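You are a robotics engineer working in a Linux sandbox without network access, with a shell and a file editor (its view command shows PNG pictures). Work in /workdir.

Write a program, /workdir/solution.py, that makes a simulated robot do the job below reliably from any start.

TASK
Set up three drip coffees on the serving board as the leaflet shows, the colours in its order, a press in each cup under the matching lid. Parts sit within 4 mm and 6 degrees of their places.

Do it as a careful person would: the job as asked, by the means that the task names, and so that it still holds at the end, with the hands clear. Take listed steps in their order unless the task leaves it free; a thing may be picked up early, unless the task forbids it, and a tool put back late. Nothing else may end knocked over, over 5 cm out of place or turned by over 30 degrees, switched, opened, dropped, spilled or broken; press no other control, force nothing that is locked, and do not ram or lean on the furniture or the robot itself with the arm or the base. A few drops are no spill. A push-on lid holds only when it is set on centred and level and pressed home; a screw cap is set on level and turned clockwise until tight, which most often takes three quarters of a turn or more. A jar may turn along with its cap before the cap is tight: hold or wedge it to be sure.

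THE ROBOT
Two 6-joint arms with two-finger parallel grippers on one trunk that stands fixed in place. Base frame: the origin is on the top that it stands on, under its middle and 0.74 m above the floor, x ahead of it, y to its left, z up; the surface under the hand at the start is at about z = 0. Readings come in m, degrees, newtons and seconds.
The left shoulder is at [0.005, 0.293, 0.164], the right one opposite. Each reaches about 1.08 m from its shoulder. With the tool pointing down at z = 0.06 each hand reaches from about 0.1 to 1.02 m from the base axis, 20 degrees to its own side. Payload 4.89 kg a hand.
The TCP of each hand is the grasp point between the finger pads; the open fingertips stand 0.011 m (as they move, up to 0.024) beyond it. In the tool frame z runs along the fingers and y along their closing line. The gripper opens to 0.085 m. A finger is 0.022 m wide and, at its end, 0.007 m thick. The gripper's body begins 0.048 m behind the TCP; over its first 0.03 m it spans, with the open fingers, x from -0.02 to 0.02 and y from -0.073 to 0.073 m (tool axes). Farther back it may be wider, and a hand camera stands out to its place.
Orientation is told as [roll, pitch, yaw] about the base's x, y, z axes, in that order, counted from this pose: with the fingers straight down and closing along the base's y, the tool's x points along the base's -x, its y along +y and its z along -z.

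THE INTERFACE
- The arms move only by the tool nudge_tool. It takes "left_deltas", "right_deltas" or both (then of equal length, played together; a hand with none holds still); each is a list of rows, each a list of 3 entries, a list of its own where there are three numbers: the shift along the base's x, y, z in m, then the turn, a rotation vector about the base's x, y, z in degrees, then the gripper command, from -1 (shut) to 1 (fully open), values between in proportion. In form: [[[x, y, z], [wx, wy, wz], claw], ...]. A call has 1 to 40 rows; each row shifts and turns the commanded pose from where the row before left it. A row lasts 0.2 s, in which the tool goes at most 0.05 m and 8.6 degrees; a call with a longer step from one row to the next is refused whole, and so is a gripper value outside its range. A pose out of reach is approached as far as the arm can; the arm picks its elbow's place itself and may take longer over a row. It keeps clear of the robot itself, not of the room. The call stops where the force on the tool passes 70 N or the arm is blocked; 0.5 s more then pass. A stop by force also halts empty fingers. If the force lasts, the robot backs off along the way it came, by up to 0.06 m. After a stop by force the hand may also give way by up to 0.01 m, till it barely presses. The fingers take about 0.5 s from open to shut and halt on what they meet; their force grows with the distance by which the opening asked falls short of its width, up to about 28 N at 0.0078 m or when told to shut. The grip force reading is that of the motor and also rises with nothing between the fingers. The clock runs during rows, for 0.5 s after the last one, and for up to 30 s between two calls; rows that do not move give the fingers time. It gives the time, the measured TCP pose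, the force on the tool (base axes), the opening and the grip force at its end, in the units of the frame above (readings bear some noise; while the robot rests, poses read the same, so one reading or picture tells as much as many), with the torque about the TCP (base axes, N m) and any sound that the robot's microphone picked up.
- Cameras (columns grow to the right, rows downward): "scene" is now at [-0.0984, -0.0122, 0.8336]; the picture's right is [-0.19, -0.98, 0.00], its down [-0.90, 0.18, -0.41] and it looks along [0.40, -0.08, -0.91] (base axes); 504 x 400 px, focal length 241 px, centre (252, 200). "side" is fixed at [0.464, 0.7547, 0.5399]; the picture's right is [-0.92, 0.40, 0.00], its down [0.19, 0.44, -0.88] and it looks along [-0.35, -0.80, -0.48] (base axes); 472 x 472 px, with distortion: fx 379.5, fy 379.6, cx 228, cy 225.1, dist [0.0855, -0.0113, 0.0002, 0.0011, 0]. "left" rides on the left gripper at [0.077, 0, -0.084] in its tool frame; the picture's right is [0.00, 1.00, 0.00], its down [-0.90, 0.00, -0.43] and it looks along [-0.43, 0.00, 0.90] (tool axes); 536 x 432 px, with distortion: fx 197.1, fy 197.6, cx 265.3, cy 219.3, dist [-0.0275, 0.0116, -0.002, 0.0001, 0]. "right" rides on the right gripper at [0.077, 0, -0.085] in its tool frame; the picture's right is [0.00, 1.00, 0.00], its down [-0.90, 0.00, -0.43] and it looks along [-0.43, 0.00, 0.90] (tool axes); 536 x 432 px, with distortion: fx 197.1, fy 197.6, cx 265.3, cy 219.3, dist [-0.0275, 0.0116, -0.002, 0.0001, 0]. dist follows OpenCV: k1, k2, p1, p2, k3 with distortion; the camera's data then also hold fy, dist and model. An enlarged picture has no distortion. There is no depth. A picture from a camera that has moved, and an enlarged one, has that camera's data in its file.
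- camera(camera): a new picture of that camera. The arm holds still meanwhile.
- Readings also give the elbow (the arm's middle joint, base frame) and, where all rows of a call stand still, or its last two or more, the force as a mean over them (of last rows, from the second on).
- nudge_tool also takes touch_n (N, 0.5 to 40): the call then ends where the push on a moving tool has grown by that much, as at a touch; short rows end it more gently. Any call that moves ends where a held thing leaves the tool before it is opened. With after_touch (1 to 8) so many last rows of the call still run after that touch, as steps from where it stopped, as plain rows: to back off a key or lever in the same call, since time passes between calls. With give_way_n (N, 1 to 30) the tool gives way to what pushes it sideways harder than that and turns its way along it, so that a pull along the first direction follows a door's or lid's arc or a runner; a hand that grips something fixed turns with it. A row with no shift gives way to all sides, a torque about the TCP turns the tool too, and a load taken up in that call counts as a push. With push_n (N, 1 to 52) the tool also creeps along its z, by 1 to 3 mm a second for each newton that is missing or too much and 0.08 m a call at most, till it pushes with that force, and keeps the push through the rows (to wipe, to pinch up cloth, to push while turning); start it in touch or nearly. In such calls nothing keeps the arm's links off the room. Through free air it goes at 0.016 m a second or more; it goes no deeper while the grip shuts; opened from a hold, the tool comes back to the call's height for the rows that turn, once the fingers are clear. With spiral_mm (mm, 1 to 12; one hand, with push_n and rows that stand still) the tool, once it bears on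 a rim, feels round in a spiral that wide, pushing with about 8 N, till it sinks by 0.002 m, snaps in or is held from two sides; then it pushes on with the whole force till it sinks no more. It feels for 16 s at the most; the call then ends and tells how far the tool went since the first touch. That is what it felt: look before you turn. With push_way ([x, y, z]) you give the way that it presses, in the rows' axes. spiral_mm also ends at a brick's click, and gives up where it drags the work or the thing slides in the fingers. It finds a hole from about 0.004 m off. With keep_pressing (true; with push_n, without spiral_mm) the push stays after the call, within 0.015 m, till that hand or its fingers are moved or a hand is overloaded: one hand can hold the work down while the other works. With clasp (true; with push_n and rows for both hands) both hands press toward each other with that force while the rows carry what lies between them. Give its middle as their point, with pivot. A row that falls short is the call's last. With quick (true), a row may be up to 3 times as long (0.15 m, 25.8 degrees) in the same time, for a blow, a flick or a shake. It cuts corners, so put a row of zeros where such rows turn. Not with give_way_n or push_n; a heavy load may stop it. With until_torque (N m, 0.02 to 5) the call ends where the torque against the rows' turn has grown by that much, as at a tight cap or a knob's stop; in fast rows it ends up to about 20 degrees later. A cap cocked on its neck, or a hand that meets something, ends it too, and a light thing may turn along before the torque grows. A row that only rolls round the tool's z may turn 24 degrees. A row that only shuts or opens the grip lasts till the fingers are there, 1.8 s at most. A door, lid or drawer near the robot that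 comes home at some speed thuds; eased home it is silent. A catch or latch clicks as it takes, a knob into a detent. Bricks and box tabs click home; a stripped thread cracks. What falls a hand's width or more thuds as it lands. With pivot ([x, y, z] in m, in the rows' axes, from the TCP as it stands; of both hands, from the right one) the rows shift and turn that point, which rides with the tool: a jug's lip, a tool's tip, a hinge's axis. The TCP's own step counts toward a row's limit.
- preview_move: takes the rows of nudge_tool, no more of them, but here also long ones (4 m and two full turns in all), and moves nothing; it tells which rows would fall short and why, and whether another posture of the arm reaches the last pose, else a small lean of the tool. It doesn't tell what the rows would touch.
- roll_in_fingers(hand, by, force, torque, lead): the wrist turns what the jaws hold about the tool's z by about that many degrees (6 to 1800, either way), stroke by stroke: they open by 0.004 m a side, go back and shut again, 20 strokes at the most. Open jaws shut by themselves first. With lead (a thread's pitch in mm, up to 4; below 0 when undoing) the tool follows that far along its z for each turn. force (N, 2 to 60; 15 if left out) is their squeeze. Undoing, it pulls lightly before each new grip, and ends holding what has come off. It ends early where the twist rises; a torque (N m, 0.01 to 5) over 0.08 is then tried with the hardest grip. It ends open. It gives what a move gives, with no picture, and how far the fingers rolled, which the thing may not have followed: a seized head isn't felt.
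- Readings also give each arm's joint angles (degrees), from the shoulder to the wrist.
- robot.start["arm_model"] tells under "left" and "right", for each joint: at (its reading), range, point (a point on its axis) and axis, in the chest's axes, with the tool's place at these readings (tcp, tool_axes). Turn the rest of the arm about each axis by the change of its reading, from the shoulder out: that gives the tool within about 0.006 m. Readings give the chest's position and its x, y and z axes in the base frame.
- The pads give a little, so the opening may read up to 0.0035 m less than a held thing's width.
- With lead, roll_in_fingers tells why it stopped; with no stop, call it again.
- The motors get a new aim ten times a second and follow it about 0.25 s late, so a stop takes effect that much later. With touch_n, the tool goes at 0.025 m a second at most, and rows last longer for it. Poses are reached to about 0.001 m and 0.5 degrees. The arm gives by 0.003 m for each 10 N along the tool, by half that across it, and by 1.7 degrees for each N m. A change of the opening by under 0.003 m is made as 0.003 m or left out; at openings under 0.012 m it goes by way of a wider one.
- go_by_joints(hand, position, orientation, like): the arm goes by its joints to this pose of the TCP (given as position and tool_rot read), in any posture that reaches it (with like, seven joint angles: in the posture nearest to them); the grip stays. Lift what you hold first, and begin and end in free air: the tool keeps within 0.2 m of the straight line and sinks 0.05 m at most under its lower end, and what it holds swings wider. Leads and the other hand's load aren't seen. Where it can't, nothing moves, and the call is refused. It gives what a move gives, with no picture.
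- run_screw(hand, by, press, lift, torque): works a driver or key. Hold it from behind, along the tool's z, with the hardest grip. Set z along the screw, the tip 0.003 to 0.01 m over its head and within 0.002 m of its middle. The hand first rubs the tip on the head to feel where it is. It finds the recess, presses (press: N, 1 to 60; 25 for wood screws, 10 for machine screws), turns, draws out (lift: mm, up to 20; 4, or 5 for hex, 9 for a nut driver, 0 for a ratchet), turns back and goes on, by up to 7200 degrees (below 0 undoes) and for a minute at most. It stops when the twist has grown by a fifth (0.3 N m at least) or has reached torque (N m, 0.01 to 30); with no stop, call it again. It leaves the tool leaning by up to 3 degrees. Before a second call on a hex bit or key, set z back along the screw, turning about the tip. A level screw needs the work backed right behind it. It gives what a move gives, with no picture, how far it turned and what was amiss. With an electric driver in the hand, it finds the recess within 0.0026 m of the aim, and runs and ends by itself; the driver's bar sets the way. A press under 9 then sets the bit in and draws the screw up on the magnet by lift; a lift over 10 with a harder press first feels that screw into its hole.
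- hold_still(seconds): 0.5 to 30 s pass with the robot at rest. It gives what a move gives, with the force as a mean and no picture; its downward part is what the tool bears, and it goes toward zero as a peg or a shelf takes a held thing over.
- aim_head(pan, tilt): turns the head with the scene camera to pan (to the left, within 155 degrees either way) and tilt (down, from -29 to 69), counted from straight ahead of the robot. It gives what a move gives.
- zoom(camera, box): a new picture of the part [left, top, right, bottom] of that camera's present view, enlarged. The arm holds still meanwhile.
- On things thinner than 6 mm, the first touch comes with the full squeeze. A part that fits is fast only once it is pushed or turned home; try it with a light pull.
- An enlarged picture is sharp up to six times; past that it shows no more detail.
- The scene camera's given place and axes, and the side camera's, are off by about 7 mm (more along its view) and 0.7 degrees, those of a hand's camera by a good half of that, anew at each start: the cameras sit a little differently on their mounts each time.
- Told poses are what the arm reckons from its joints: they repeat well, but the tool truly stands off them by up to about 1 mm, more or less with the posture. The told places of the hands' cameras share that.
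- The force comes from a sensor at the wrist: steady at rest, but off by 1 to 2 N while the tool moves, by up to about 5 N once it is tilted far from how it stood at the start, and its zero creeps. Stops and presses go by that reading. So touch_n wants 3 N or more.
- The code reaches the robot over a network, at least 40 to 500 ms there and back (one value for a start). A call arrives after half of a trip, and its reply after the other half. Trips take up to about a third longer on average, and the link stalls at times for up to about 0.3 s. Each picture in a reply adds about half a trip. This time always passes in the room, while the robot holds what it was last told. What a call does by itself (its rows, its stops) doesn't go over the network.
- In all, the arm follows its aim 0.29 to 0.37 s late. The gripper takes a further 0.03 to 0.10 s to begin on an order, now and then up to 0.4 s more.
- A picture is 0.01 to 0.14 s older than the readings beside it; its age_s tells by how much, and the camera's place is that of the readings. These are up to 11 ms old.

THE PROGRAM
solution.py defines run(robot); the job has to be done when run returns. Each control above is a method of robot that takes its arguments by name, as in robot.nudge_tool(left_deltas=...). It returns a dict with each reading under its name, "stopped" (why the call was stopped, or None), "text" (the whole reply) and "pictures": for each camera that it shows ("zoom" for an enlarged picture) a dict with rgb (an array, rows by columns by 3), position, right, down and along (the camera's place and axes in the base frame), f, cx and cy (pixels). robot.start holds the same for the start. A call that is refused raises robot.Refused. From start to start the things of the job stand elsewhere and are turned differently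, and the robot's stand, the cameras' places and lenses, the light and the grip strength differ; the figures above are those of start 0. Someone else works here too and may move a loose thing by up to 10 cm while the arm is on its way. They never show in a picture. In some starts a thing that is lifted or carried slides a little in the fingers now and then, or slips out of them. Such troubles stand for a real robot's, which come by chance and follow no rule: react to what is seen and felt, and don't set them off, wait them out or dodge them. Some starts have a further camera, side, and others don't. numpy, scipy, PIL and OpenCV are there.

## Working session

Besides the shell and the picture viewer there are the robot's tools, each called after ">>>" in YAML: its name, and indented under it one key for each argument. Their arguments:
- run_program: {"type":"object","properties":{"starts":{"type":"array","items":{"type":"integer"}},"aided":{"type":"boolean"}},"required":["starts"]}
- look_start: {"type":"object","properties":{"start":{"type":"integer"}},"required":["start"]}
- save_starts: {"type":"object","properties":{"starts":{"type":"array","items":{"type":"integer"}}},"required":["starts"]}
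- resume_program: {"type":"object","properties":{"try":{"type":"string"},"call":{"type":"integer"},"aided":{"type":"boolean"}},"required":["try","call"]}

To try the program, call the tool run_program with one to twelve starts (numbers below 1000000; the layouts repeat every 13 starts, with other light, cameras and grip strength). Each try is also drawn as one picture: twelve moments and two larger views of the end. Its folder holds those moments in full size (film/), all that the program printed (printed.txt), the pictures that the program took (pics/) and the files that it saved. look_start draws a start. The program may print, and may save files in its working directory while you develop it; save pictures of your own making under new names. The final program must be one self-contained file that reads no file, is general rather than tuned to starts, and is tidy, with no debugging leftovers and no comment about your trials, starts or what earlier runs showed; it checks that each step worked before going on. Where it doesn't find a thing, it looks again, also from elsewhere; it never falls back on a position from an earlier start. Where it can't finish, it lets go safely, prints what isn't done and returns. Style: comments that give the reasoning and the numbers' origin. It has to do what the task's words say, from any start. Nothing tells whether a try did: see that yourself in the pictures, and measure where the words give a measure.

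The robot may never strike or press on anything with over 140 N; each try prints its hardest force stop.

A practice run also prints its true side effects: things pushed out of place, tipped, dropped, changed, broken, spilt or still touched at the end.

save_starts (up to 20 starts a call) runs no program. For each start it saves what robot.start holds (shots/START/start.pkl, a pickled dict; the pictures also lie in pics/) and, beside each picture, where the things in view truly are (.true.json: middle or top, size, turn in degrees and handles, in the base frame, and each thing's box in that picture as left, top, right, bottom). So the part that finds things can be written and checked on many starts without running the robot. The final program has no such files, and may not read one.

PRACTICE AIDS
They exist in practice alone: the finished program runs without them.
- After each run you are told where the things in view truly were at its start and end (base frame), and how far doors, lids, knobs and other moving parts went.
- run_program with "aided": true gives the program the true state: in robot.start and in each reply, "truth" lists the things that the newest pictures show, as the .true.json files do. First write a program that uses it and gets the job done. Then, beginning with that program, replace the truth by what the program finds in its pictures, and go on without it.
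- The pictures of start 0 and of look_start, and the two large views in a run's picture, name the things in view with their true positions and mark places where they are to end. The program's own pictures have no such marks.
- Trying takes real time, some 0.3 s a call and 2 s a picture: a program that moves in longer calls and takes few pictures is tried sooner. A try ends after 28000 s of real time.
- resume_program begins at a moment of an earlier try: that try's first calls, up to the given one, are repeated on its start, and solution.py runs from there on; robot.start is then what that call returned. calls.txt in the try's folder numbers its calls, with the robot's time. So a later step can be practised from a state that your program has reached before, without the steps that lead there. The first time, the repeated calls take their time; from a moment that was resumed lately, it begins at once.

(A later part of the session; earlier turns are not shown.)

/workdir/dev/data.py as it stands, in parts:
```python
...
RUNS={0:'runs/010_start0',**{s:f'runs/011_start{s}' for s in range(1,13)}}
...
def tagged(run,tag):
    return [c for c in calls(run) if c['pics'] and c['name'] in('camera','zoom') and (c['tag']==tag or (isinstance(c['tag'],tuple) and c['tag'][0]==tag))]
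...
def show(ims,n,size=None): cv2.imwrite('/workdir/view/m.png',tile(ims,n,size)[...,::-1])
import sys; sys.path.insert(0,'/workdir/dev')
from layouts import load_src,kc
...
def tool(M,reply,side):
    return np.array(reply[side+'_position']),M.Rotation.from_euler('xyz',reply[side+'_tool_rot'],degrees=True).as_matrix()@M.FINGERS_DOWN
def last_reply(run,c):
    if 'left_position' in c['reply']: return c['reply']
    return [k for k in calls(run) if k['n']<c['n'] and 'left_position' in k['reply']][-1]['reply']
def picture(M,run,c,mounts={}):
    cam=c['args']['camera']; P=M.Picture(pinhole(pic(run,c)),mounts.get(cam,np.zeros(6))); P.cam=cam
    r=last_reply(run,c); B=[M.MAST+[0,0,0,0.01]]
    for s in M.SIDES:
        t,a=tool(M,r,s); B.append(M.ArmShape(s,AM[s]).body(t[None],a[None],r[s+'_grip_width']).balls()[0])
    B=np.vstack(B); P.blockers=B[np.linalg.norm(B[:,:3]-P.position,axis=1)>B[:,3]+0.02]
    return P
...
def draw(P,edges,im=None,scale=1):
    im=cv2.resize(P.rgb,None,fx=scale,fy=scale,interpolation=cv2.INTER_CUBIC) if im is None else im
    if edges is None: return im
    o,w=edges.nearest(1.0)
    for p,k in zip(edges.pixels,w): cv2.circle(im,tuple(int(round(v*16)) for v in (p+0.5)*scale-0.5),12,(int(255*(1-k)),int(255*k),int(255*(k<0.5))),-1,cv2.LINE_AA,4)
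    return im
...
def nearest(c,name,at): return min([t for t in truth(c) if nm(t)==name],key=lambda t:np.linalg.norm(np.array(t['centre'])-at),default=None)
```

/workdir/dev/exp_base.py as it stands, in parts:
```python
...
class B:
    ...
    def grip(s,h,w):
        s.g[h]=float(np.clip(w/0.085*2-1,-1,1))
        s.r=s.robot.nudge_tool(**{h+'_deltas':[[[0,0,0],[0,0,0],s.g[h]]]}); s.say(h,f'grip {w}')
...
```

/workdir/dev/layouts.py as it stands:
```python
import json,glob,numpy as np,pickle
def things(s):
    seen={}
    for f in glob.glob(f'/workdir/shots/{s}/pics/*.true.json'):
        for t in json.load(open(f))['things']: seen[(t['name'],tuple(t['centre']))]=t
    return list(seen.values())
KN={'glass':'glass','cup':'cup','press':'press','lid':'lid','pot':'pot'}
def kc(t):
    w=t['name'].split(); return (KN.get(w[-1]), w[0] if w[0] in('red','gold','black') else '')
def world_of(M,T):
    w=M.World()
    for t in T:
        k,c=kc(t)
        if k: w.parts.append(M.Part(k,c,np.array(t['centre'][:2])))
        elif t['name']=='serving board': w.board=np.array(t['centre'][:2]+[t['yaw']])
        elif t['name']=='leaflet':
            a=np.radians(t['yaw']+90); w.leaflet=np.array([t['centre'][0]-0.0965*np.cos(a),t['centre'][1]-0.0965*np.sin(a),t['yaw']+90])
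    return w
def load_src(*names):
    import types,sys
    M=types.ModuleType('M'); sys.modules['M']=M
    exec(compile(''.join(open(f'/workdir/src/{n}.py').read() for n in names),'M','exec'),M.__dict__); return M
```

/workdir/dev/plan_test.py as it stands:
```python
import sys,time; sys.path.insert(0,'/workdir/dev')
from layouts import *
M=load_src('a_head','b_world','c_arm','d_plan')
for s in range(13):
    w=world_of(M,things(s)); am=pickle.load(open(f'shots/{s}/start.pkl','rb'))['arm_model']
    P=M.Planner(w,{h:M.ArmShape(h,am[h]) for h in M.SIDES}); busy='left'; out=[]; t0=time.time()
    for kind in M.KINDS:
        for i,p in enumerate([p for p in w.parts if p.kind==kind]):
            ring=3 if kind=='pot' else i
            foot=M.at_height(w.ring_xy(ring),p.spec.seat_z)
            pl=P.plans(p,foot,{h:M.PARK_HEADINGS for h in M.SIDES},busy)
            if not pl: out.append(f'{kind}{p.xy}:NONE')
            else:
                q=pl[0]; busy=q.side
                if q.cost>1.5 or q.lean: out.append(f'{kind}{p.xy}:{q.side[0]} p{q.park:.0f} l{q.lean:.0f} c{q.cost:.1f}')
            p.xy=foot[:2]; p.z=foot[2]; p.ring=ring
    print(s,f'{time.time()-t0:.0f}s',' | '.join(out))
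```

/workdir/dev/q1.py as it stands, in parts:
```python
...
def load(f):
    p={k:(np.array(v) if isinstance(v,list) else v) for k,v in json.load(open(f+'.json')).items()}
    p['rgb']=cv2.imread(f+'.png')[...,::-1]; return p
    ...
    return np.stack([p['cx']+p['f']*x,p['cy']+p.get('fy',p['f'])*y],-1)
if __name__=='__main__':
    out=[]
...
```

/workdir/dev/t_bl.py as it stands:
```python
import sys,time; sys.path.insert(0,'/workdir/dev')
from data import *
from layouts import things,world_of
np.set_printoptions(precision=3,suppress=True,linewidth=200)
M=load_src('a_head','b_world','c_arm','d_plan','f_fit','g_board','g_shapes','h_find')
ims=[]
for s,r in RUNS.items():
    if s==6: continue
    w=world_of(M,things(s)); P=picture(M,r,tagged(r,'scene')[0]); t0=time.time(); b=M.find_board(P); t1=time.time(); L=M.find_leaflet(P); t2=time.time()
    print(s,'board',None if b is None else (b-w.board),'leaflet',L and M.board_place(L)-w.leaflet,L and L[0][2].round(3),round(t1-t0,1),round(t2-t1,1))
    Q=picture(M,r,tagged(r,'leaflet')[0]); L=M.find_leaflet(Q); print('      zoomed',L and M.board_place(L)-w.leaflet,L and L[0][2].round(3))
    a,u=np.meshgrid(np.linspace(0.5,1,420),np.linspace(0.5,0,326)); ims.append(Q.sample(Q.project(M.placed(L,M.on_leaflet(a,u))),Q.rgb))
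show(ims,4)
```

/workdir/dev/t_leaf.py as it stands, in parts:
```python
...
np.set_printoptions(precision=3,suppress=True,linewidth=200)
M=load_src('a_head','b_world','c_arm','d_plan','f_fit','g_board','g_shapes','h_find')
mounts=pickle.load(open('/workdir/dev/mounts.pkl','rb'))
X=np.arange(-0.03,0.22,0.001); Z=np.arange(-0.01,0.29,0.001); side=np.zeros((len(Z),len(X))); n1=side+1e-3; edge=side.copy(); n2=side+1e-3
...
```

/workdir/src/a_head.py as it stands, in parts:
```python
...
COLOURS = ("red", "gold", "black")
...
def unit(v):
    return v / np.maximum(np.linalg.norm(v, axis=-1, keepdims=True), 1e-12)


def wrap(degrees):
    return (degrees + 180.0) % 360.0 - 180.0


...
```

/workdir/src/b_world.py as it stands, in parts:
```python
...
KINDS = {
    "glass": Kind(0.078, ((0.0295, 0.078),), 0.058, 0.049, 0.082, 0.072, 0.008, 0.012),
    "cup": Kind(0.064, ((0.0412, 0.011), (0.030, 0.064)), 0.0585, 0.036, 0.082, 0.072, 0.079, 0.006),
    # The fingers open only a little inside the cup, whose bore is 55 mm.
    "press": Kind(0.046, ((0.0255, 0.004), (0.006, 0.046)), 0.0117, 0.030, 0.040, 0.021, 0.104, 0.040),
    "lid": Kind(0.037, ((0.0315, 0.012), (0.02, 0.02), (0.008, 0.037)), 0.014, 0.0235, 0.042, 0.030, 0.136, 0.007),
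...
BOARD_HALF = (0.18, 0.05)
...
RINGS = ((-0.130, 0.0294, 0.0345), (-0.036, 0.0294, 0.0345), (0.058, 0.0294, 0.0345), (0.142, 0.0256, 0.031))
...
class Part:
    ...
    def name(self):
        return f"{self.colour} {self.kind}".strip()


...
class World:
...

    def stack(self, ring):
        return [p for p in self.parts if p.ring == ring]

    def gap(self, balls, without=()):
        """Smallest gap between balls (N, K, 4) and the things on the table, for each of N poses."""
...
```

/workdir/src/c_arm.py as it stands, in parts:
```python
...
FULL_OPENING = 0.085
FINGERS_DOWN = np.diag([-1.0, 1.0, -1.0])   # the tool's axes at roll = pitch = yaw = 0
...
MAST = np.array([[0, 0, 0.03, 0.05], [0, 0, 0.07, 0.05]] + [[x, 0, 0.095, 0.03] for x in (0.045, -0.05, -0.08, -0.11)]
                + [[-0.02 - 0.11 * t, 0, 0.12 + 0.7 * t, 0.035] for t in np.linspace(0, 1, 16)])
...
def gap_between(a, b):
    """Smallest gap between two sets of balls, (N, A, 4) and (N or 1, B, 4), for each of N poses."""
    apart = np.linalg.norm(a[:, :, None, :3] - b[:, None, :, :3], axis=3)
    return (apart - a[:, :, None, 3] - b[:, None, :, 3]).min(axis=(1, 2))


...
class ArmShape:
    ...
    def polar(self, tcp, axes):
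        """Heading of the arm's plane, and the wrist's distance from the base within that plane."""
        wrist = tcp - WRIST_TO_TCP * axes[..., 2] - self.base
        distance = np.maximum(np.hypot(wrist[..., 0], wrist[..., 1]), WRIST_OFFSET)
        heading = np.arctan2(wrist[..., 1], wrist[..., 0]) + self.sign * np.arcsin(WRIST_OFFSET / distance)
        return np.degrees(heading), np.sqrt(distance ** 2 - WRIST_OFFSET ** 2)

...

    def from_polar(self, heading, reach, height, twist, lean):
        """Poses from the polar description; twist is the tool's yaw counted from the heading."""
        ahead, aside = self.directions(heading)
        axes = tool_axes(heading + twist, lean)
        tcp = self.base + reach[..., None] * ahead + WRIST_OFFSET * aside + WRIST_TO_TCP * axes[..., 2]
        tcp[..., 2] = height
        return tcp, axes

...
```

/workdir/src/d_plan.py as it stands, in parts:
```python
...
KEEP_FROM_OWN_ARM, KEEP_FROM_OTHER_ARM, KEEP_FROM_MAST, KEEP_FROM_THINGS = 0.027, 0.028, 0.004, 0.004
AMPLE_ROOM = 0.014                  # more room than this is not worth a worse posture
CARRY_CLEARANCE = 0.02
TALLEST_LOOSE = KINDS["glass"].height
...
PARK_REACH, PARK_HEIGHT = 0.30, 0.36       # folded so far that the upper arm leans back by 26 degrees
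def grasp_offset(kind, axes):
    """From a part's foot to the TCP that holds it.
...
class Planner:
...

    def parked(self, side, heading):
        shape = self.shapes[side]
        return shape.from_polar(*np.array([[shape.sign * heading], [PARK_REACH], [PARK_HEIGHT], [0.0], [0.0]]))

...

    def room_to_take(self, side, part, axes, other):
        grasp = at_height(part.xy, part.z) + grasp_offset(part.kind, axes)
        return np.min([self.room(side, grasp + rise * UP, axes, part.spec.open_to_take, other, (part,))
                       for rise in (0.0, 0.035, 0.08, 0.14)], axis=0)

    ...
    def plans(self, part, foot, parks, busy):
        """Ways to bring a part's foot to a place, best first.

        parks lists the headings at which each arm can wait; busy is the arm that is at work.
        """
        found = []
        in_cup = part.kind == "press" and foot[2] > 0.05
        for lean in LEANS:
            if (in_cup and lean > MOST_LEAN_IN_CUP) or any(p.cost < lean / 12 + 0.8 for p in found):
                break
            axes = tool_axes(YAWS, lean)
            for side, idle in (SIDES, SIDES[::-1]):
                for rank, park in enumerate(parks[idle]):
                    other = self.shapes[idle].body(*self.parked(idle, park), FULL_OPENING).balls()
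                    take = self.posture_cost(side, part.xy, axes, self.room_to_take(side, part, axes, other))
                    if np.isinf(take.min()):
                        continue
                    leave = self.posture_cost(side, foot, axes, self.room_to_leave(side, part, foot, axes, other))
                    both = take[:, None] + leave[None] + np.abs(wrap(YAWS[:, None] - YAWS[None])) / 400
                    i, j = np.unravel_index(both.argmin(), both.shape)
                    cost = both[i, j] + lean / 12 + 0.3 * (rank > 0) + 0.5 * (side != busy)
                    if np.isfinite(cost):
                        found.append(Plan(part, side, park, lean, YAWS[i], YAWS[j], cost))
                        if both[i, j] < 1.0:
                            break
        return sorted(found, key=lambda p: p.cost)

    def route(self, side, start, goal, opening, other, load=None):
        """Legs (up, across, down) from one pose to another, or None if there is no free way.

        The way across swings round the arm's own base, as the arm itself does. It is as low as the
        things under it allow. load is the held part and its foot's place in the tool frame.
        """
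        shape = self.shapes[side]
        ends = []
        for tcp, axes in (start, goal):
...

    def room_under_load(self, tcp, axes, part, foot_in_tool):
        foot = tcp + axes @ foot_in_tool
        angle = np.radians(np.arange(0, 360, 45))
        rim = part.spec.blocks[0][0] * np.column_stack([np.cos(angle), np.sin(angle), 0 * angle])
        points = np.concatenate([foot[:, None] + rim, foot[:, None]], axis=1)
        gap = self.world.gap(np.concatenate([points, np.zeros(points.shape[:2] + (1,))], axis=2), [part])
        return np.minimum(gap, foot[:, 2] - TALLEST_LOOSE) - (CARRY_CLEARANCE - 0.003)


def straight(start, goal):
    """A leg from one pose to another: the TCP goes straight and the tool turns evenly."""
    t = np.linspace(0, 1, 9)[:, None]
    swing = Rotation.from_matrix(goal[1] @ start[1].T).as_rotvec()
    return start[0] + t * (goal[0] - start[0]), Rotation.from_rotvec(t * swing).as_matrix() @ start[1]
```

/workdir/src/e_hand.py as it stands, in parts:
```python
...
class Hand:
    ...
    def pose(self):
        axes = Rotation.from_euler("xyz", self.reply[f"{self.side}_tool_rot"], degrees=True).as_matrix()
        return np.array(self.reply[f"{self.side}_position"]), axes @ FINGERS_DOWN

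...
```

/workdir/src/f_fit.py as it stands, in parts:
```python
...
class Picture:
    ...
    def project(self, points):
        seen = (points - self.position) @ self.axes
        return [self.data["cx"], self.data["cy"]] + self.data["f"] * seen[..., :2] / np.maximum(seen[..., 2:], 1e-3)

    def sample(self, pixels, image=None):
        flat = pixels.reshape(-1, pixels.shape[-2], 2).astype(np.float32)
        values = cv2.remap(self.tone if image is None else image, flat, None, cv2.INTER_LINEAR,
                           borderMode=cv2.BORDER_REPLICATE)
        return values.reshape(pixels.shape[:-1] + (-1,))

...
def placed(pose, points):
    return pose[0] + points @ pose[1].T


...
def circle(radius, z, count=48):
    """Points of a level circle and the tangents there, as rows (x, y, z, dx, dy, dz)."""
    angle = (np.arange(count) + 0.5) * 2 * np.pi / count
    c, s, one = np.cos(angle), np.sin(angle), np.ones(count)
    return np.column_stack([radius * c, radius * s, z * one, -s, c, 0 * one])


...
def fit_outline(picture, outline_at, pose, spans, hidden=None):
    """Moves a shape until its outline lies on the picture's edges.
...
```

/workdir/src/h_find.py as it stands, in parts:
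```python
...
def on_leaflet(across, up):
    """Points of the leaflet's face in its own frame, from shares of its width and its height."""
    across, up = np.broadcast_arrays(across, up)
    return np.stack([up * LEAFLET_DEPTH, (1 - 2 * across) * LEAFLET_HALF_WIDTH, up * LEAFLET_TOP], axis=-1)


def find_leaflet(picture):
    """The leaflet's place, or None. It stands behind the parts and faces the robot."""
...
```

```bash
cd /workdir && python - <<'E'
s=open('src/d_plan.py').read()
a=s.index('    def parked('); b=s.index('    def room_to_take')
s=s[:a]+'''    def parked(self, side, heading, twist=0.0):
        shape = self.shapes[side]
        return shape.from_polar(*np.array([[shape.sign * heading], [PARK_REACH], [PARK_HEIGHT], [twist], [0.0]]))

    def room(self, side, tcp, axes, opening, other, without=(), keep=KEEP_FROM_THINGS):
        """By how much each pose exceeds the gaps it has to keep; below zero it can't be used."""
        body = self.shapes[side].body(tcp, axes, opening)
        room = np.full(len(tcp), -1.0)
        ok = body.reached
        if ok.any():
            balls = body.balls()[ok]
            links = self.world.gap(body.bulk[ok]) - KEEP_FROM_THINGS
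            room[ok] = np.min([gap_between(body.hand[ok], body.root[ok]) - KEEP_FROM_OWN_ARM,
                               gap_between(balls, MAST[None]) - KEEP_FROM_MAST,
                               gap_between(balls, other) - KEEP_FROM_OTHER_ARM,
                               self.world.gap(body.grip[ok], without) - keep,
                               np.where(links < 0, links, AMPLE_ROOM)], axis=0)     # their model errs on the safe side
        return room

'''+s[b:]
s=s.replace('''                    other = self.shapes[idle].body(*self.parked(idle, park), FULL_OPENING).balls()
                    take =''','''                    waiting = self.shapes[idle].body(*self.parked(idle, park), FULL_OPENING)
                    if self.world.gap(waiting.bulk)[0] < KEEP_FROM_THINGS:
                        continue
                    other = waiting.balls()
                    take =''')
a=s.index('    def route('); b=s.index('    def room_under_load')
s=s[:a]+'''    def ways_across(self, start, goal):
        """Ways between two poses in polar form, each a list of legs; the short and low ones come first.

        They swing round the arm's own base, as the arm itself does. Folding the arm for the swing is
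        the last resort, and the only safe way while a glass might stand unseen under the shoulder.
        """
        t = np.linspace(0, 1, 41)
        if self.world.count("glass") >= 3:
            lowest = max(min(start[2], goal[2]), TALLEST_LOOSE + 0.045)
            for height, bulge in itertools.product(np.arange(lowest, 0.46, 0.02), (0.0, 0.06, 0.14, -0.12)):
                way = np.linspace(start, goal, len(t))
                way[:, 1] += bulge * np.sin(np.pi * t)
                way[:, 2] = np.maximum(way[:, 2], height)
                yield [way]
        for height, reach in itertools.product((PARK_HEIGHT, PARK_HEIGHT + 0.08), (PARK_REACH, PARK_REACH - 0.08)):
            corners = np.array([start, start, goal, goal])
            corners[:, 2], corners[1:3, 1] = height, reach
            yield [np.linspace(a, b, len(t)) for a, b in zip(corners, corners[1:])]

    def route(self, side, start, goal, opening, other, load=None):
        """Legs (up, across, down) from one pose to another, or None if there is no free way.

        load is the held part and its foot's place in the tool frame.
        """
        shape, without = self.shapes[side], [load[0]] if load else []
        for way in self.ways_across(shape.to_polar(*start), shape.to_polar(*goal)):
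            tcp, axes = shape.from_polar(*np.vstack(way).T)
            # What the ends differ by from the polar form (a slight roll) is blended in along the way.
            t = np.linspace(0, 1, len(tcp))
            for weight, end, index in ((1 - t, start, 0), (t, goal, -1)):
                rest = Rotation.from_matrix(axes[index].T @ end[1]).as_rotvec()
                axes = axes @ Rotation.from_rotvec(weight[:, None] * rest).as_matrix()
                tcp[:, :2] += weight[:, None] * (end[0] - tcp[index])[:2]
            room = self.room(side, tcp, axes, opening, other, without, CARRY_CLEARANCE)
            if load:
                room = np.minimum(room, self.room_under_load(tcp, axes, *load))
            # A way may begin or end in a tight spot, if it gets no tighter than that.
            ends_room = self.room(side, tcp[[0, -1]], axes[[0, -1]], opening, other, without)
            if room.min() >= 0 or (tcp[:, 2].min() > 0.3 and room.min() >= min(ends_room.min(), 0) - 0.002 > -0.03):
                return [straight(start, (tcp[0], axes[0])), *zip(np.split(tcp, len(way)), np.split(axes, len(way))),
                        straight((tcp[-1], axes[-1]), goal)]
        return None

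'''+s[b:]
open('src/d_plan.py','w').write(s)
def sub(f,a,b):
    s=open(f).read(); assert s.count(a)==1,(f,a,s.count(a)); open(f,'w').write(s.replace(a,b))
sub('src/c_arm.py','''    def from_polar(self, heading, reach, height, twist, lean):
        """Poses from the polar description; twist is the tool's yaw counted from the heading."""
''','''    def to_polar(self, tcp, axes):
        """A pose as heading, reach, height, twist (the tool's yaw counted from the heading) and lean."""
        heading, reach = self.polar(tcp, axes)
        yaw, lean, _ = Rotation.from_matrix(axes @ FINGERS_DOWN).as_euler("ZYX", degrees=True)
        return np.array([heading, reach, tcp[2], wrap(yaw - heading), lean])

    def from_polar(self, heading, reach, height, twist, lean):
''')
sub('src/b_world.py','''    def stack(self, ring):''','''    def count(self, kind):
        return sum(p.kind == kind for p in self.parts)

    def stack(self, ring):''')
E
export OMP_NUM_THREADS=1 OPENBLAS_NUM_THREADS=1; python dev/plan_test.py; python dev/t_bl.py
```

```text
0 4s cup[0.156 0.317]:l p120 l36 c3.7 | press[ 0.266 -0.446]:r p120 l12 c1.2 | lid[ 0.243 -0.577]:r p120 l12 c1.3 | lid[ 0.087 -0.274]:l p150 l0 c2.2 | pot[ 0.258 -0.354]:r p120 l24 c3.7
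1 5s glass[0.189 0.353]:l p120 l36 c3.7 | press[ 0.163 -0.344]:NONE | pot[ 0.306 -0.07 ]:r p150 l0 c3.2
2 5s glass[0.474 0.396]:r p120 l12 c2.4 | glass[0.17  0.573]:l p120 l12 c1.8 | cup[0.26  0.448]:l p120 l12 c1.7 | press[ 0.178 -0.355]:NONE | pot[0.357 0.034]:l p120 l24 c2.9
3 4s glass[0.176 0.257]:l p120 l12 c1.2 | press[ 0.291 -0.406]:r p120 l12 c1.2 | press[ 0.179 -0.492]:NONE | pot[ 0.426 -0.26 ]:l p150 l0 c3.7
4 6s glass[0.271 0.465]:l p120 l12 c1.3 | lid[ 0.162 -0.349]:l p150 l36 c5.3 | lid[ 0.197 -0.246]:l p150 l12 c1.8 | pot[0.28  0.162]:r p150 l12 c4.3
5 5s glass[0.246 0.362]:l p120 l12 c1.2 | press[ 0.162 -0.34 ]:NONE | pot[0.401 0.028]:r p120 l24 c3.6
6 5s glass[0.161 0.287]:l p120 l24 c2.2 | cup[0.296 0.4  ]:l p120 l12 c1.2 | press[ 0.276 -0.366]:r p120 l12 c1.7 | pot[ 0.465 -0.09 ]:r p120 l24 c3.1
7 5s press[ 0.23 -0.34]:r p120 l12 c1.2 | lid[ 0.19  -0.519]:r p120 l24 c2.3 | pot[ 0.468 -0.242]:l p120 l12 c3.7
8 5s glass[0.15  0.326]:r p150 l36 c4.3 | cup[0.289 0.39 ]:l p120 l12 c1.7 | press[ 0.133 -0.267]:l p150 l12 c1.9 | press[ 0.203 -0.416]:NONE | lid[ 0.168 -0.518]:r p120 l36 c3.8 | pot[ 0.416 -0.15 ]:r p120 l24 c3.2
9 5s glass[0.184 0.518]:l p120 l24 c2.5 | cup[0.289 0.397]:l p120 l12 c1.6 | press[ 0.159 -0.266]:l p150 l12 c1.8 | pot[0.081 0.129]:l p120 l24 c3.3
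10 5s glass[0.202 0.275]:l p120 l12 c1.2 | glass[0.222 0.411]:l p120 l24 c2.2 | lid[ 0.197 -0.474]:r p120 l36 c3.7 | pot[ 0.424 -0.177]:r p120 l24 c3.5
11 6s glass[0.151 0.535]:l p120 l24 c5.0 | glass[0.177 0.367]:r p150 l36 c4.6 | lid[ 0.232 -0.253]:r p120 l12 c1.5 | pot[0.081 0.13 ]:l p120 l24 c3.0
12 5s press[ 0.149 -0.244]:l p150 l0 c1.7 | press[ 0.223 -0.371]:NONE | pot[ 0.41  -0.244]:r p120 l24 c3.4
0 board [ -0.014   0.003 181.   ] leaflet [-0.013  0.003 -0.12 ] 0.002 1.1 0.5
      zoomed [-0.017  0.002  0.052] 0.002
1 board [ 0.001 -0.013  0.   ] leaflet [-0.    -0.013  0.911] 0.013 1.1 0.4
      zoomed [-0.004 -0.014  0.821] 0.013
2 board [ -0.008   0.    181.   ] leaflet [-0.001  0.001  0.702] -0.016 1.0 0.4
      zoomed [-0.004 -0.001  1.055] -0.017
3 board [  0.001  -0.009 180.   ] leaflet [ 0.004 -0.01   0.237] -0.001 1.0 0.4
      zoomed [-0.    -0.012  0.373] -0.0
4 board [ 0.007 -0.003  0.   ] leaflet [ 0.01  -0.005  0.491] 0.001 1.0 0.4
      zoomed [ 0.005 -0.007  0.53 ] 0.001
5 board [  0.011  -0.003 179.   ] leaflet [ 0.009 -0.005  0.348] 0.011 1.1 0.4
      zoomed [ 0.019 -0.002  0.354] 0.001
7 board [-0.007 -0.015  1.   ] leaflet [-0.008 -0.019  0.638] 0.001 1.1 0.4
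      zoomed [-0.012 -0.021  0.855] -0.0
8 board [  0.      0.002 181.   ] leaflet [ 0.     0.004 -0.275] 0.007 1.1 0.4
      zoomed [ 0.008  0.006 -0.126] -0.002
9 board [  0.     -0.005 179.   ] leaflet [-0.001 -0.006  0.026] 0.003 1.1 0.5
      zoomed [ 0.007 -0.004  0.186] -0.008
10 board [  0.008   0.005 181.   ] leaflet [0.    0.008 0.218] 0.022 1.2 0.5
      zoomed [0.01  0.011 0.088] 0.013
11 board [  0.006  -0.003 180.   ] leaflet [ 0.008 -0.004  0.172] 0.001 1.1 0.5
      zoomed [ 0.004 -0.005 -0.072] 0.001
12 board [ -0.01   -0.004 181.   ] leaflet [-0.01  -0.003  0.29 ] 0.005 1.2 0.5
      zoomed [-0.014 -0.005  0.415] 0.005
```

View /workdir/view/m.png

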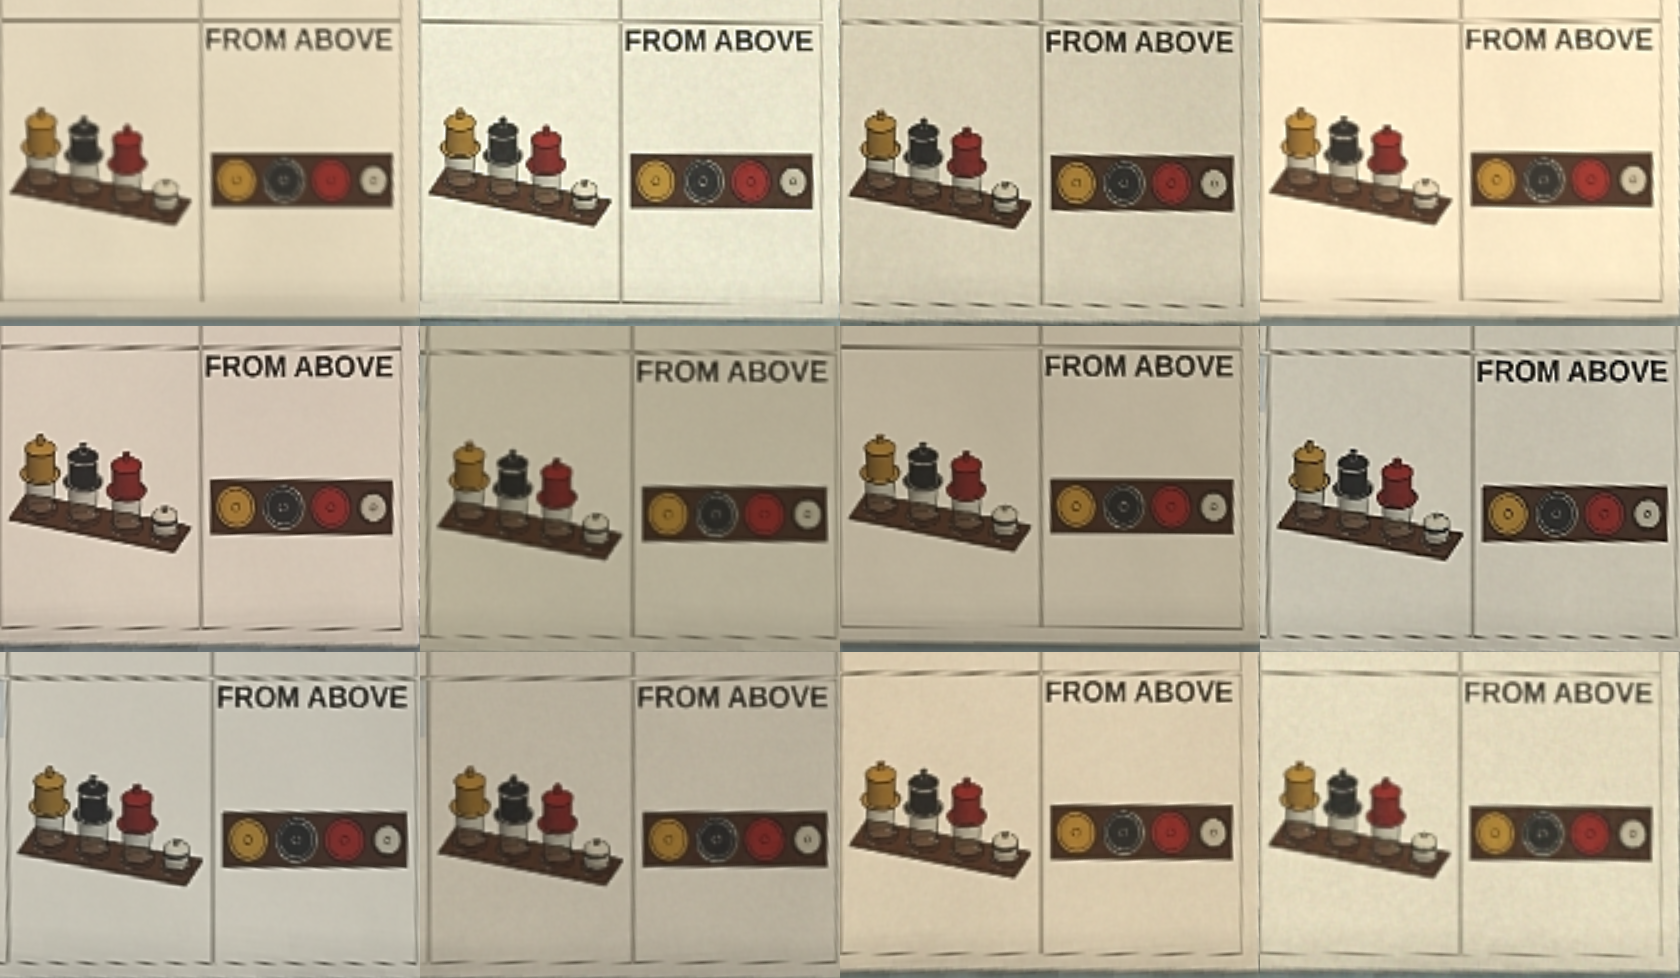

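```bash
cd /workdir && python - <<'E'
import json,glob
j=json.load(open(glob.glob('shots/1/pics/*scene*.true.json')[0])); print({k:v for k,v in j.items() if k!='things'}); 
for t in j['things']: print(t)
E
cat >> src/h_find.py <<'E'


def read_order(picture, leaflet):
    """The colours at the large rings, from the leaflet's drawing of the set from above; or None.

    That drawing is the only solid dark strip on the sheet. It shows the board to scale, and its white
    disc, the sugar pot, tells which end has the small ring.
    """
    across, up = np.meshgrid(np.linspace(0, 1, 840), np.linspace(1, 0, 610))      # 0.5 mm a cell
    sheet = picture.sample(picture.project(placed(leaflet, on_leaflet(across, up))), picture.rgb).astype(float)
    sheet /= np.median(sheet, axis=(0, 1))                                        # the paper becomes 1, 1, 1
    blots, _ = ndimage.label(ndimage.binary_opening(ndimage.binary_fill_holes(sheet[..., 2] < 0.6), np.ones((7, 7))))
    for label, box in enumerate(ndimage.find_objects(blots), 1):
        strip = sheet[box]
        height, length = strip.shape[:2]
        if length < 100 or not 2.8 < length / height < 4.4 or (blots[box] == label).mean() < 0.8:
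            continue
        for drawn in (strip, strip[:, ::-1]):
            inks = []
            for along, *_ in RINGS:
                spots = np.rint((circle(0.015, 0)[:, :2] + [along, 0] + BOARD_HALF) / BOARD_HALF / 2 * [length, height])
                red, green, blue = np.median(drawn[spots[:, 1].astype(int), spots[:, 0].astype(int)], axis=0)
                inks.append("white" if blue > 0.6 else "black" if red < 0.42 else "red" if green < 0.5 * red else "gold")
            if inks[3] == "white" and sorted(inks[:3]) == sorted(COLOURS):
                return inks[:3]
    return None
E
cat > dev/t_ord.py <<'E'
import sys,time; sys.path.insert(0,'/workdir/dev')
from data import *
np.set_printoptions(precision=2,suppress=True,linewidth=200)
src=open('/workdir/src/h_find.py').read()
M=load_src('a_head','b_world','c_arm','d_plan','f_fit','g_board','g_shapes','h_find')
import inspect
exec(src[src.index('def read_order'):].replace('                inks.append','                print(np.array([red,green,blue]),end="")\n                inks.append'),M.__dict__)
for s,r in RUNS.items():
    if s==6: continue
    for tag in('scene','leaflet'):
        Q=picture(M,r,tagged(r,tag)[0]); L=M.find_leaflet(Q); print(s,tag,M.read_order(Q,L))
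E
python dev/t_ord.py
```

```text
{'time_s': 0.0}
{'name': 'serving board', 'centre': [0.15, 0.077, 0.01], 'size': [0.36, 0.1, 0.02], 'yaw': 94.0, 'tilt': 0, 'foot_top_z': [0.0, 0.02], 'box': [199, 206, 290, 233]}
{'name': 'coffee glass', 'centre': [0.298, 0.325, 0.039], 'size': [0.059, 0.059, 0.078], 'yaw': -6.0, 'tilt': 0, 'foot_top_z': [0.0, 0.078], 'box': [179, 167, 198, 187]}
{'name': 'gold phin cup', 'centre': [0.416, 0.367, 0.032], 'size': [0.08, 0.08, 0.064], 'yaw': 37.0, 'tilt': 0, 'foot_top_z': [0.0, 0.064], 'box': [177, 144, 196, 165]}
{'name': 'phin press', 'centre': [0.163, -0.344, 0.023], 'size': [0.051, 0.051, 0.046], 'yaw': -100.0, 'tilt': 0, 'foot_top_z': [0.0, 0.046], 'box': [344, 220, 357, 232]}
{'name': 'gold phin lid', 'centre': [0.053, -0.189, 0.019], 'size': [0.063, 0.063, 0.037], 'yaw': 90.0, 'tilt': 0, 'foot_top_z': [0.0, 0.037], 'box': [303, 242, 320, 259]}
{'name': 'coffee glass', 'centre': [0.189, 0.353, 0.039], 'size': [0.059, 0.059, 0.078], 'yaw': 135.0, 'tilt': 0, 'foot_top_z': [0.0, 0.078]}
{'name': 'black phin cup', 'centre': [0.394, 0.523, 0.032], 'size': [0.08, 0.08, 0.064], 'yaw': 0.0, 'tilt': 0, 'foot_top_z': [0.0, 0.064]}
{'name': 'phin press', 'centre': [0.309, -0.233, 0.023], 'size': [0.051, 0.051, 0.046], 'yaw': -67.0, 'tilt': 0, 'foot_top_z': [0.0, 0.046], 'box': [315, 185, 327, 196]}
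{'name': 'black phin lid', 'centre': [0.457, -0.175, 0.019], 'size': [0.063, 0.063, 0.037], 'yaw': -53.0, 'tilt': 0, 'foot_top_z': [0.0, 0.037], 'box': [301, 153, 315, 165]}
{'name': 'coffee glass', 'centre': [0.26, 0.52, 0.039], 'size': [0.059, 0.059, 0.078], 'yaw': 47.0, 'tilt': 0, 'foot_top_z': [0.0, 0.078]}
{'name': 'red phin cup', 'centre': [0.307, 0.175, 0.032], 'size': [0.08, 0.08, 0.064], 'yaw': -151.0, 'tilt': 0, 'foot_top_z': [0.0, 0.064], 'box': [216, 170, 236, 191]}
{'name': 'phin press', 'centre': [0.388, -0.276, 0.023], 'size': [0.051, 0.051, 0.046], 'yaw': 80.0, 'tilt': 0, 'foot_top_z': [0.0, 0.046], 'box': [325, 169, 337, 180]}
{'name': 'red phin lid', 'centre': [0.318, -0.43, 0.019], 'size': [0.063, 0.063, 0.037], 'yaw': -10.0, 'tilt': 0, 'foot_top_z': [0.0, 0.037], 'box': [361, 185, 377, 199]}
{'name': 'sugar pot', 'centre': [0.306, -0.07, 0.031], 'size': [0.052, 0.052, 0.061], 'yaw': -39.0, 'tilt': 0, 'foot_top_z': [0.0, 0.061], 'box': [277, 178, 290, 193]}
{'name': 'leaflet', 'centre': [0.62, 0.087, 0.133], 'size': [0.42, 0.193, 0.265], 'yaw': -90.0, 'tilt': 0, 'foot_top_z': [0.0, 0.265], 'box': [200, 64, 310, 147]}
[0.72 0.59 0.38][0.27 0.26 0.25][0.56 0.27 0.27][0.76 0.75 0.73]0 scene ['gold', 'black', 'red']
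[0.76 0.6  0.3 ][0.24 0.25 0.25][0.64 0.25 0.25][0.85 0.84 0.82]0 leaflet ['gold', 'black', 'red']
[0.78 0.65 0.45][0.27 0.27 0.26][0.57 0.29 0.28][0.79 0.77 0.75][0.74 0.69 0.68][0.51 0.28 0.28][0.31 0.29 0.27][0.74 0.62 0.42]1 scene None
[0.8  0.64 0.32][0.25 0.25 0.26][0.65 0.26 0.26][0.86 0.84 0.81]1 leaflet ['gold', 'black', 'red']
[0.76 0.63 0.43][0.25 0.24 0.24][0.55 0.27 0.27][0.76 0.74 0.72]2 scene ['gold', 'black', 'red']
[0.77 0.61 0.31][0.23 0.24 0.24][0.61 0.24 0.24][0.82 0.82 0.79]2 leaflet ['gold', 'black', 'red']
[0.75 0.62 0.4 ][0.26 0.25 0.24][0.57 0.27 0.27][0.76 0.74 0.72]3 scene ['gold', 'black', 'red']
[0.77 0.61 0.31][0.25 0.25 0.26][0.65 0.26 0.25][0.85 0.85 0.82]3 leaflet ['gold', 'black', 'red']
[0.76 0.64 0.44][0.26 0.24 0.23][0.54 0.28 0.27][0.76 0.75 0.73][0.73 0.7  0.69][0.48 0.26 0.25][0.29 0.26 0.24][0.71 0.6  0.4 ]4 scene None
[0.77 0.62 0.31][0.24 0.24 0.25][0.64 0.25 0.25][0.85 0.85 0.81]4 leaflet ['gold', 'black', 'red']
[0.71 0.58 0.39][0.25 0.24 0.22][0.52 0.26 0.24][0.76 0.73 0.73][0.58 0.52 0.51][0.43 0.24 0.22][0.29 0.25 0.22][0.64 0.53 0.34]5 scene None
[0.77 0.61 0.3 ][0.24 0.24 0.24][0.63 0.23 0.23][0.84 0.83 0.8 ]5 leaflet ['gold', 'black', 'red']
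[0.72 0.62 0.45][0.24 0.21 0.19][0.52 0.28 0.26][0.82 0.81 0.8 ][0.78 0.76 0.76][0.47 0.25 0.24][0.27 0.24 0.2 ][0.69 0.59 0.41]7 scene None
[0.78 0.62 0.32][0.23 0.23 0.23][0.63 0.24 0.24][0.83 0.83 0.8 ]7 leaflet ['gold', 'black', 'red']
[0.74 0.62 0.42][0.25 0.24 0.23][0.54 0.28 0.27][0.79 0.75 0.76][0.66 0.61 0.61][0.46 0.26 0.25][0.29 0.26 0.25][0.69 0.56 0.37]8 scene None
[0.77 0.61 0.32][0.23 0.23 0.24][0.62 0.24 0.24][0.84 0.84 0.82]8 leaflet ['gold', 'black', 'red']
[0.72 0.6  0.4 ][0.26 0.25 0.24][0.53 0.27 0.27][0.73 0.71 0.7 ][0.67 0.62 0.61][0.45 0.27 0.26][0.29 0.26 0.23][0.61 0.51 0.34]9 scene None
[0.77 0.61 0.32][0.23 0.24 0.24][0.62 0.24 0.24][0.83 0.82 0.79]9 leaflet ['gold', 'black', 'red']
[0.74 0.61 0.38][0.26 0.24 0.24][0.55 0.25 0.25][0.77 0.74 0.73]10 scene ['gold', 'black', 'red']
[0.77 0.61 0.3 ][0.23 0.23 0.24][0.61 0.23 0.24][0.83 0.82 0.79]10 leaflet ['gold', 'black', 'red']
[0.75 0.63 0.41][0.27 0.25 0.24][0.57 0.28 0.28][0.77 0.75 0.74]11 scene ['gold', 'black', 'red']
[0.8  0.63 0.32][0.24 0.25 0.25][0.66 0.25 0.26][0.86 0.85 0.82]11 leaflet ['gold', 'black', 'red']
[0.74 0.62 0.4 ][0.27 0.26 0.25][0.56 0.28 0.27][0.76 0.74 0.72]12 scene ['gold', 'black', 'red']
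[0.78 0.63 0.31][0.25 0.25 0.26][0.65 0.26 0.26][0.86 0.86 0.83]12 leaflet ['gold', 'black', 'red']
```

```bash
cd /workdir && sed -i 's/green < 0.5 \* red/green < 0.6 * red/' src/h_find.py && cat > dev/t_held.py <<'E'
import sys,time; sys.path.insert(0,'/workdir/dev')
from data import *
from multiprocessing import Pool
np.set_printoptions(precision=1,suppress=True,linewidth=200)
M=load_src('a_head','b_world','c_arm','d_plan','f_fit','g_board','g_shapes','h_find')
MO=pickle.load(open('/workdir/dev/mounts.pkl','rb'))
def one(s):
    r=RUNS[s]; out=[]
    for c in tagged(r,'held'):
        cam=c['args']['camera']
        if cam!='left': continue
        m=MO[s] if not isinstance(MO[s],dict) else MO[s]['left']
        P=picture(M,r,c,{cam:m}); name=c['tag'][1]; kind=name.split()[-1]; t,a=tool(M,last_reply(r,c),cam)
        y=M.unit(a[:,1]*[1,1,0]); axes=np.column_stack([np.cross(y,M.UP),y,M.UP])
        foot0=t-M.grasp_offset(kind,a); h=M.KINDS[kind].height
        t0=time.time()
        f=M.fit_outline(P,M.SHAPES[kind].outline,(foot0,axes),(0.012,0.0015,0.012,0,0.12,0))
        dt=time.time()-t0
        T=nearest(c,name,foot0+h/2*M.UP); cen=M.placed(f.pose,np.array([0,0,h/2]))
        tilt=np.degrees(np.arccos(f.pose[1][2,2]))
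        err=(cen-T['centre'])@axes*1000; slid=(T['centre']-foot0-h/2*M.UP)@axes*1000
        im=draw(P,f.edges); cv2.putText(im,f'{s} {name} {f.support:.2f} {err}',(5,20),0,0.6,(255,255,0),2)
        out.append((s,kind,f.support,f.share_seen,err,tilt,T['tilt'],slid,dt,im))
    return out
if __name__=='__main__':
    with Pool(2) as p: R=sum(p.map(one,[s for s in RUNS if s in MO]),[])
    for k in M.KINDS:
        Q=[x for x in R if x[1]==k]; E=np.array([x[4] for x in Q])
        print(k,len(Q),'mean',E.mean(0),'sd',E.std(0),'support',np.round(100*np.percentile([x[2] for x in Q],[0,25,50])),'share',np.round(100*min(x[3] for x in Q)),'t',round(np.mean([x[8] for x in Q]),2))
        for x in Q:
            if np.abs(x[4]).max()>1.5 or abs(x[5]-x[6])>1.5 or np.abs(x[7]).max()>2.5: print('   ',x[0],f'{x[2]:.2f}',x[4],'tilt',round(x[5],1),x[6],'slid',x[7])
    ims=[]
    for k in M.KINDS: ims+=[x[9] for x in sorted([x for x in R if x[1]==k],key=lambda x:-np.abs(x[4]).max())[:3]]
    show(ims,5,360)
E
export OMP_NUM_THREADS=1 OPENBLAS_NUM_THREADS=1; python -c "
import pickle; print(pickle.load(open('dev/mounts.pkl','rb')).keys())"; python dev/t_held.py
```

```text
dict_keys([0, 1, 2, 3, 4, 5, 7, 8, 9, 10, 11, 12])
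glass 34 mean [-0.2  0.2  0.3] sd [1.6 0.8 0.4] support [51. 58. 63.] share 93.0 t 0.05
    2 0.57 [-6.7 -2.2  0.7] tilt 0.2 0 slid [ 0.3  0.4 -1. ]
    2 0.72 [-6.  -2.2  1.7] tilt 0.3 0 slid [-0.5  0.2 -0.3]
    3 0.58 [-0.1  0.3  0.4] tilt 0.1 0 slid [ 0.5 -0.1 -2.8]
    11 0.84 [0.8 1.5 0.1] tilt 0.4 0 slid [-1.  -0.7 -0.3]
    12 0.58 [-0.6  0.8  0.8] tilt 0.5 0 slid [ 0.3  0.1 -5.5]
cup 32 mean [ 0.7  0.4 -0.2] sd [0.6 0.7 0.3] support [78. 83. 85.] share 96.0 t 0.05
    1 0.78 [ 1.3  0.5 -0.1] tilt 0.0 0 slid [-1.5  0.2 -6.1]
    3 0.82 [ 1.1  0.4 -0.1] tilt 0.5 1 slid [-0.8 -0.4 -7.2]
    4 0.85 [ 1.9 -0.9 -0.7] tilt 0.1 0 slid [0.3 0.1 0.1]
    7 0.87 [ 0.9  1.5 -0.4] tilt 0.2 0 slid [-0.3 -0.8 -0.2]
press 18 mean [-0.9  0.3 -0.3] sd [2.1 0.6 2.3] support [52. 69. 73.] share 52.0 t 0.02
    1 0.68 [ 0.9  1.  -5.1] tilt 0.2 0 slid [ 0.9 -0.1 -0.7]
    3 0.68 [-0.7 -0.1  0.3] tilt 2.5 0 slid [ 0.3 -0.1  0.3]
    4 0.80 [ 0.  -0.6  0.2] tilt 2.1 0 slid [-0.6  0.1 -0.5]
    4 0.58 [-6.3 -0.3  5.1] tilt 6.5 0 slid [0.3 0.1 0.3]
    5 0.74 [ 1.3 -0.1 -2.8] tilt 3.8 0 slid [-0.1  0.2 -0.1]
    5 0.82 [ 0.6  0.4 -4.9] tilt 0.1 1 slid [-1.1  0.9  1.1]
    7 0.74 [-0.3  1.  -1.6] tilt 3.4 0 slid [0.4 0.1 0. ]
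    8 0.73 [-0.2 -0.2  0.2] tilt 1.7 0 slid [-0.   0.8 -0.4]
    9 0.75 [-0.3  0.5 -0.8] tilt 1.6 0 slid [-0.2  0.6  0.2]
    9 0.52 [-6.6  0.6  1.8] tilt 10.6 0 slid [1.2 0.1 0.7]
    9 0.74 [-0.3  1.4 -1.6] tilt 3.3 0 slid [ 0.1 -0.3  0.3]
    10 0.73 [-1.1 -0.2 -0.4] tilt 1.9 0 slid [ 0.4 -0.2  0.3]
    12 0.66 [-1.7  0.2  0.8] tilt 0.0 0 slid [2.  0.7 0.8]
lid 22 mean [ 0.2  0.3 -0.1] sd [0.7 0.7 0.5] support [65. 68. 73.] share 79.0 t 0.02
    7 0.66 [-1.7  0.7  1.2] tilt 0.1 0 slid [ 0.4 -0.1 -0.3]
pot 5 mean [-0.   0.8  0.3] sd [0.3 0.6 1.2] support [56. 64. 65.] share 100.0 t 0.03
    0 0.64 [0.2 0.1 2.4] tilt 0.4 0 slid [-0.  -0.4  0. ]
    7 0.56 [ 0.5  1.3 -0.9] tilt 3.5 0 slid [ 0.4 -0.4 -0.8]
    11 0.65 [-0.3  1.7 -0.6] tilt 0.8 0 slid [ 0.7 -0.9 -0.1]
```

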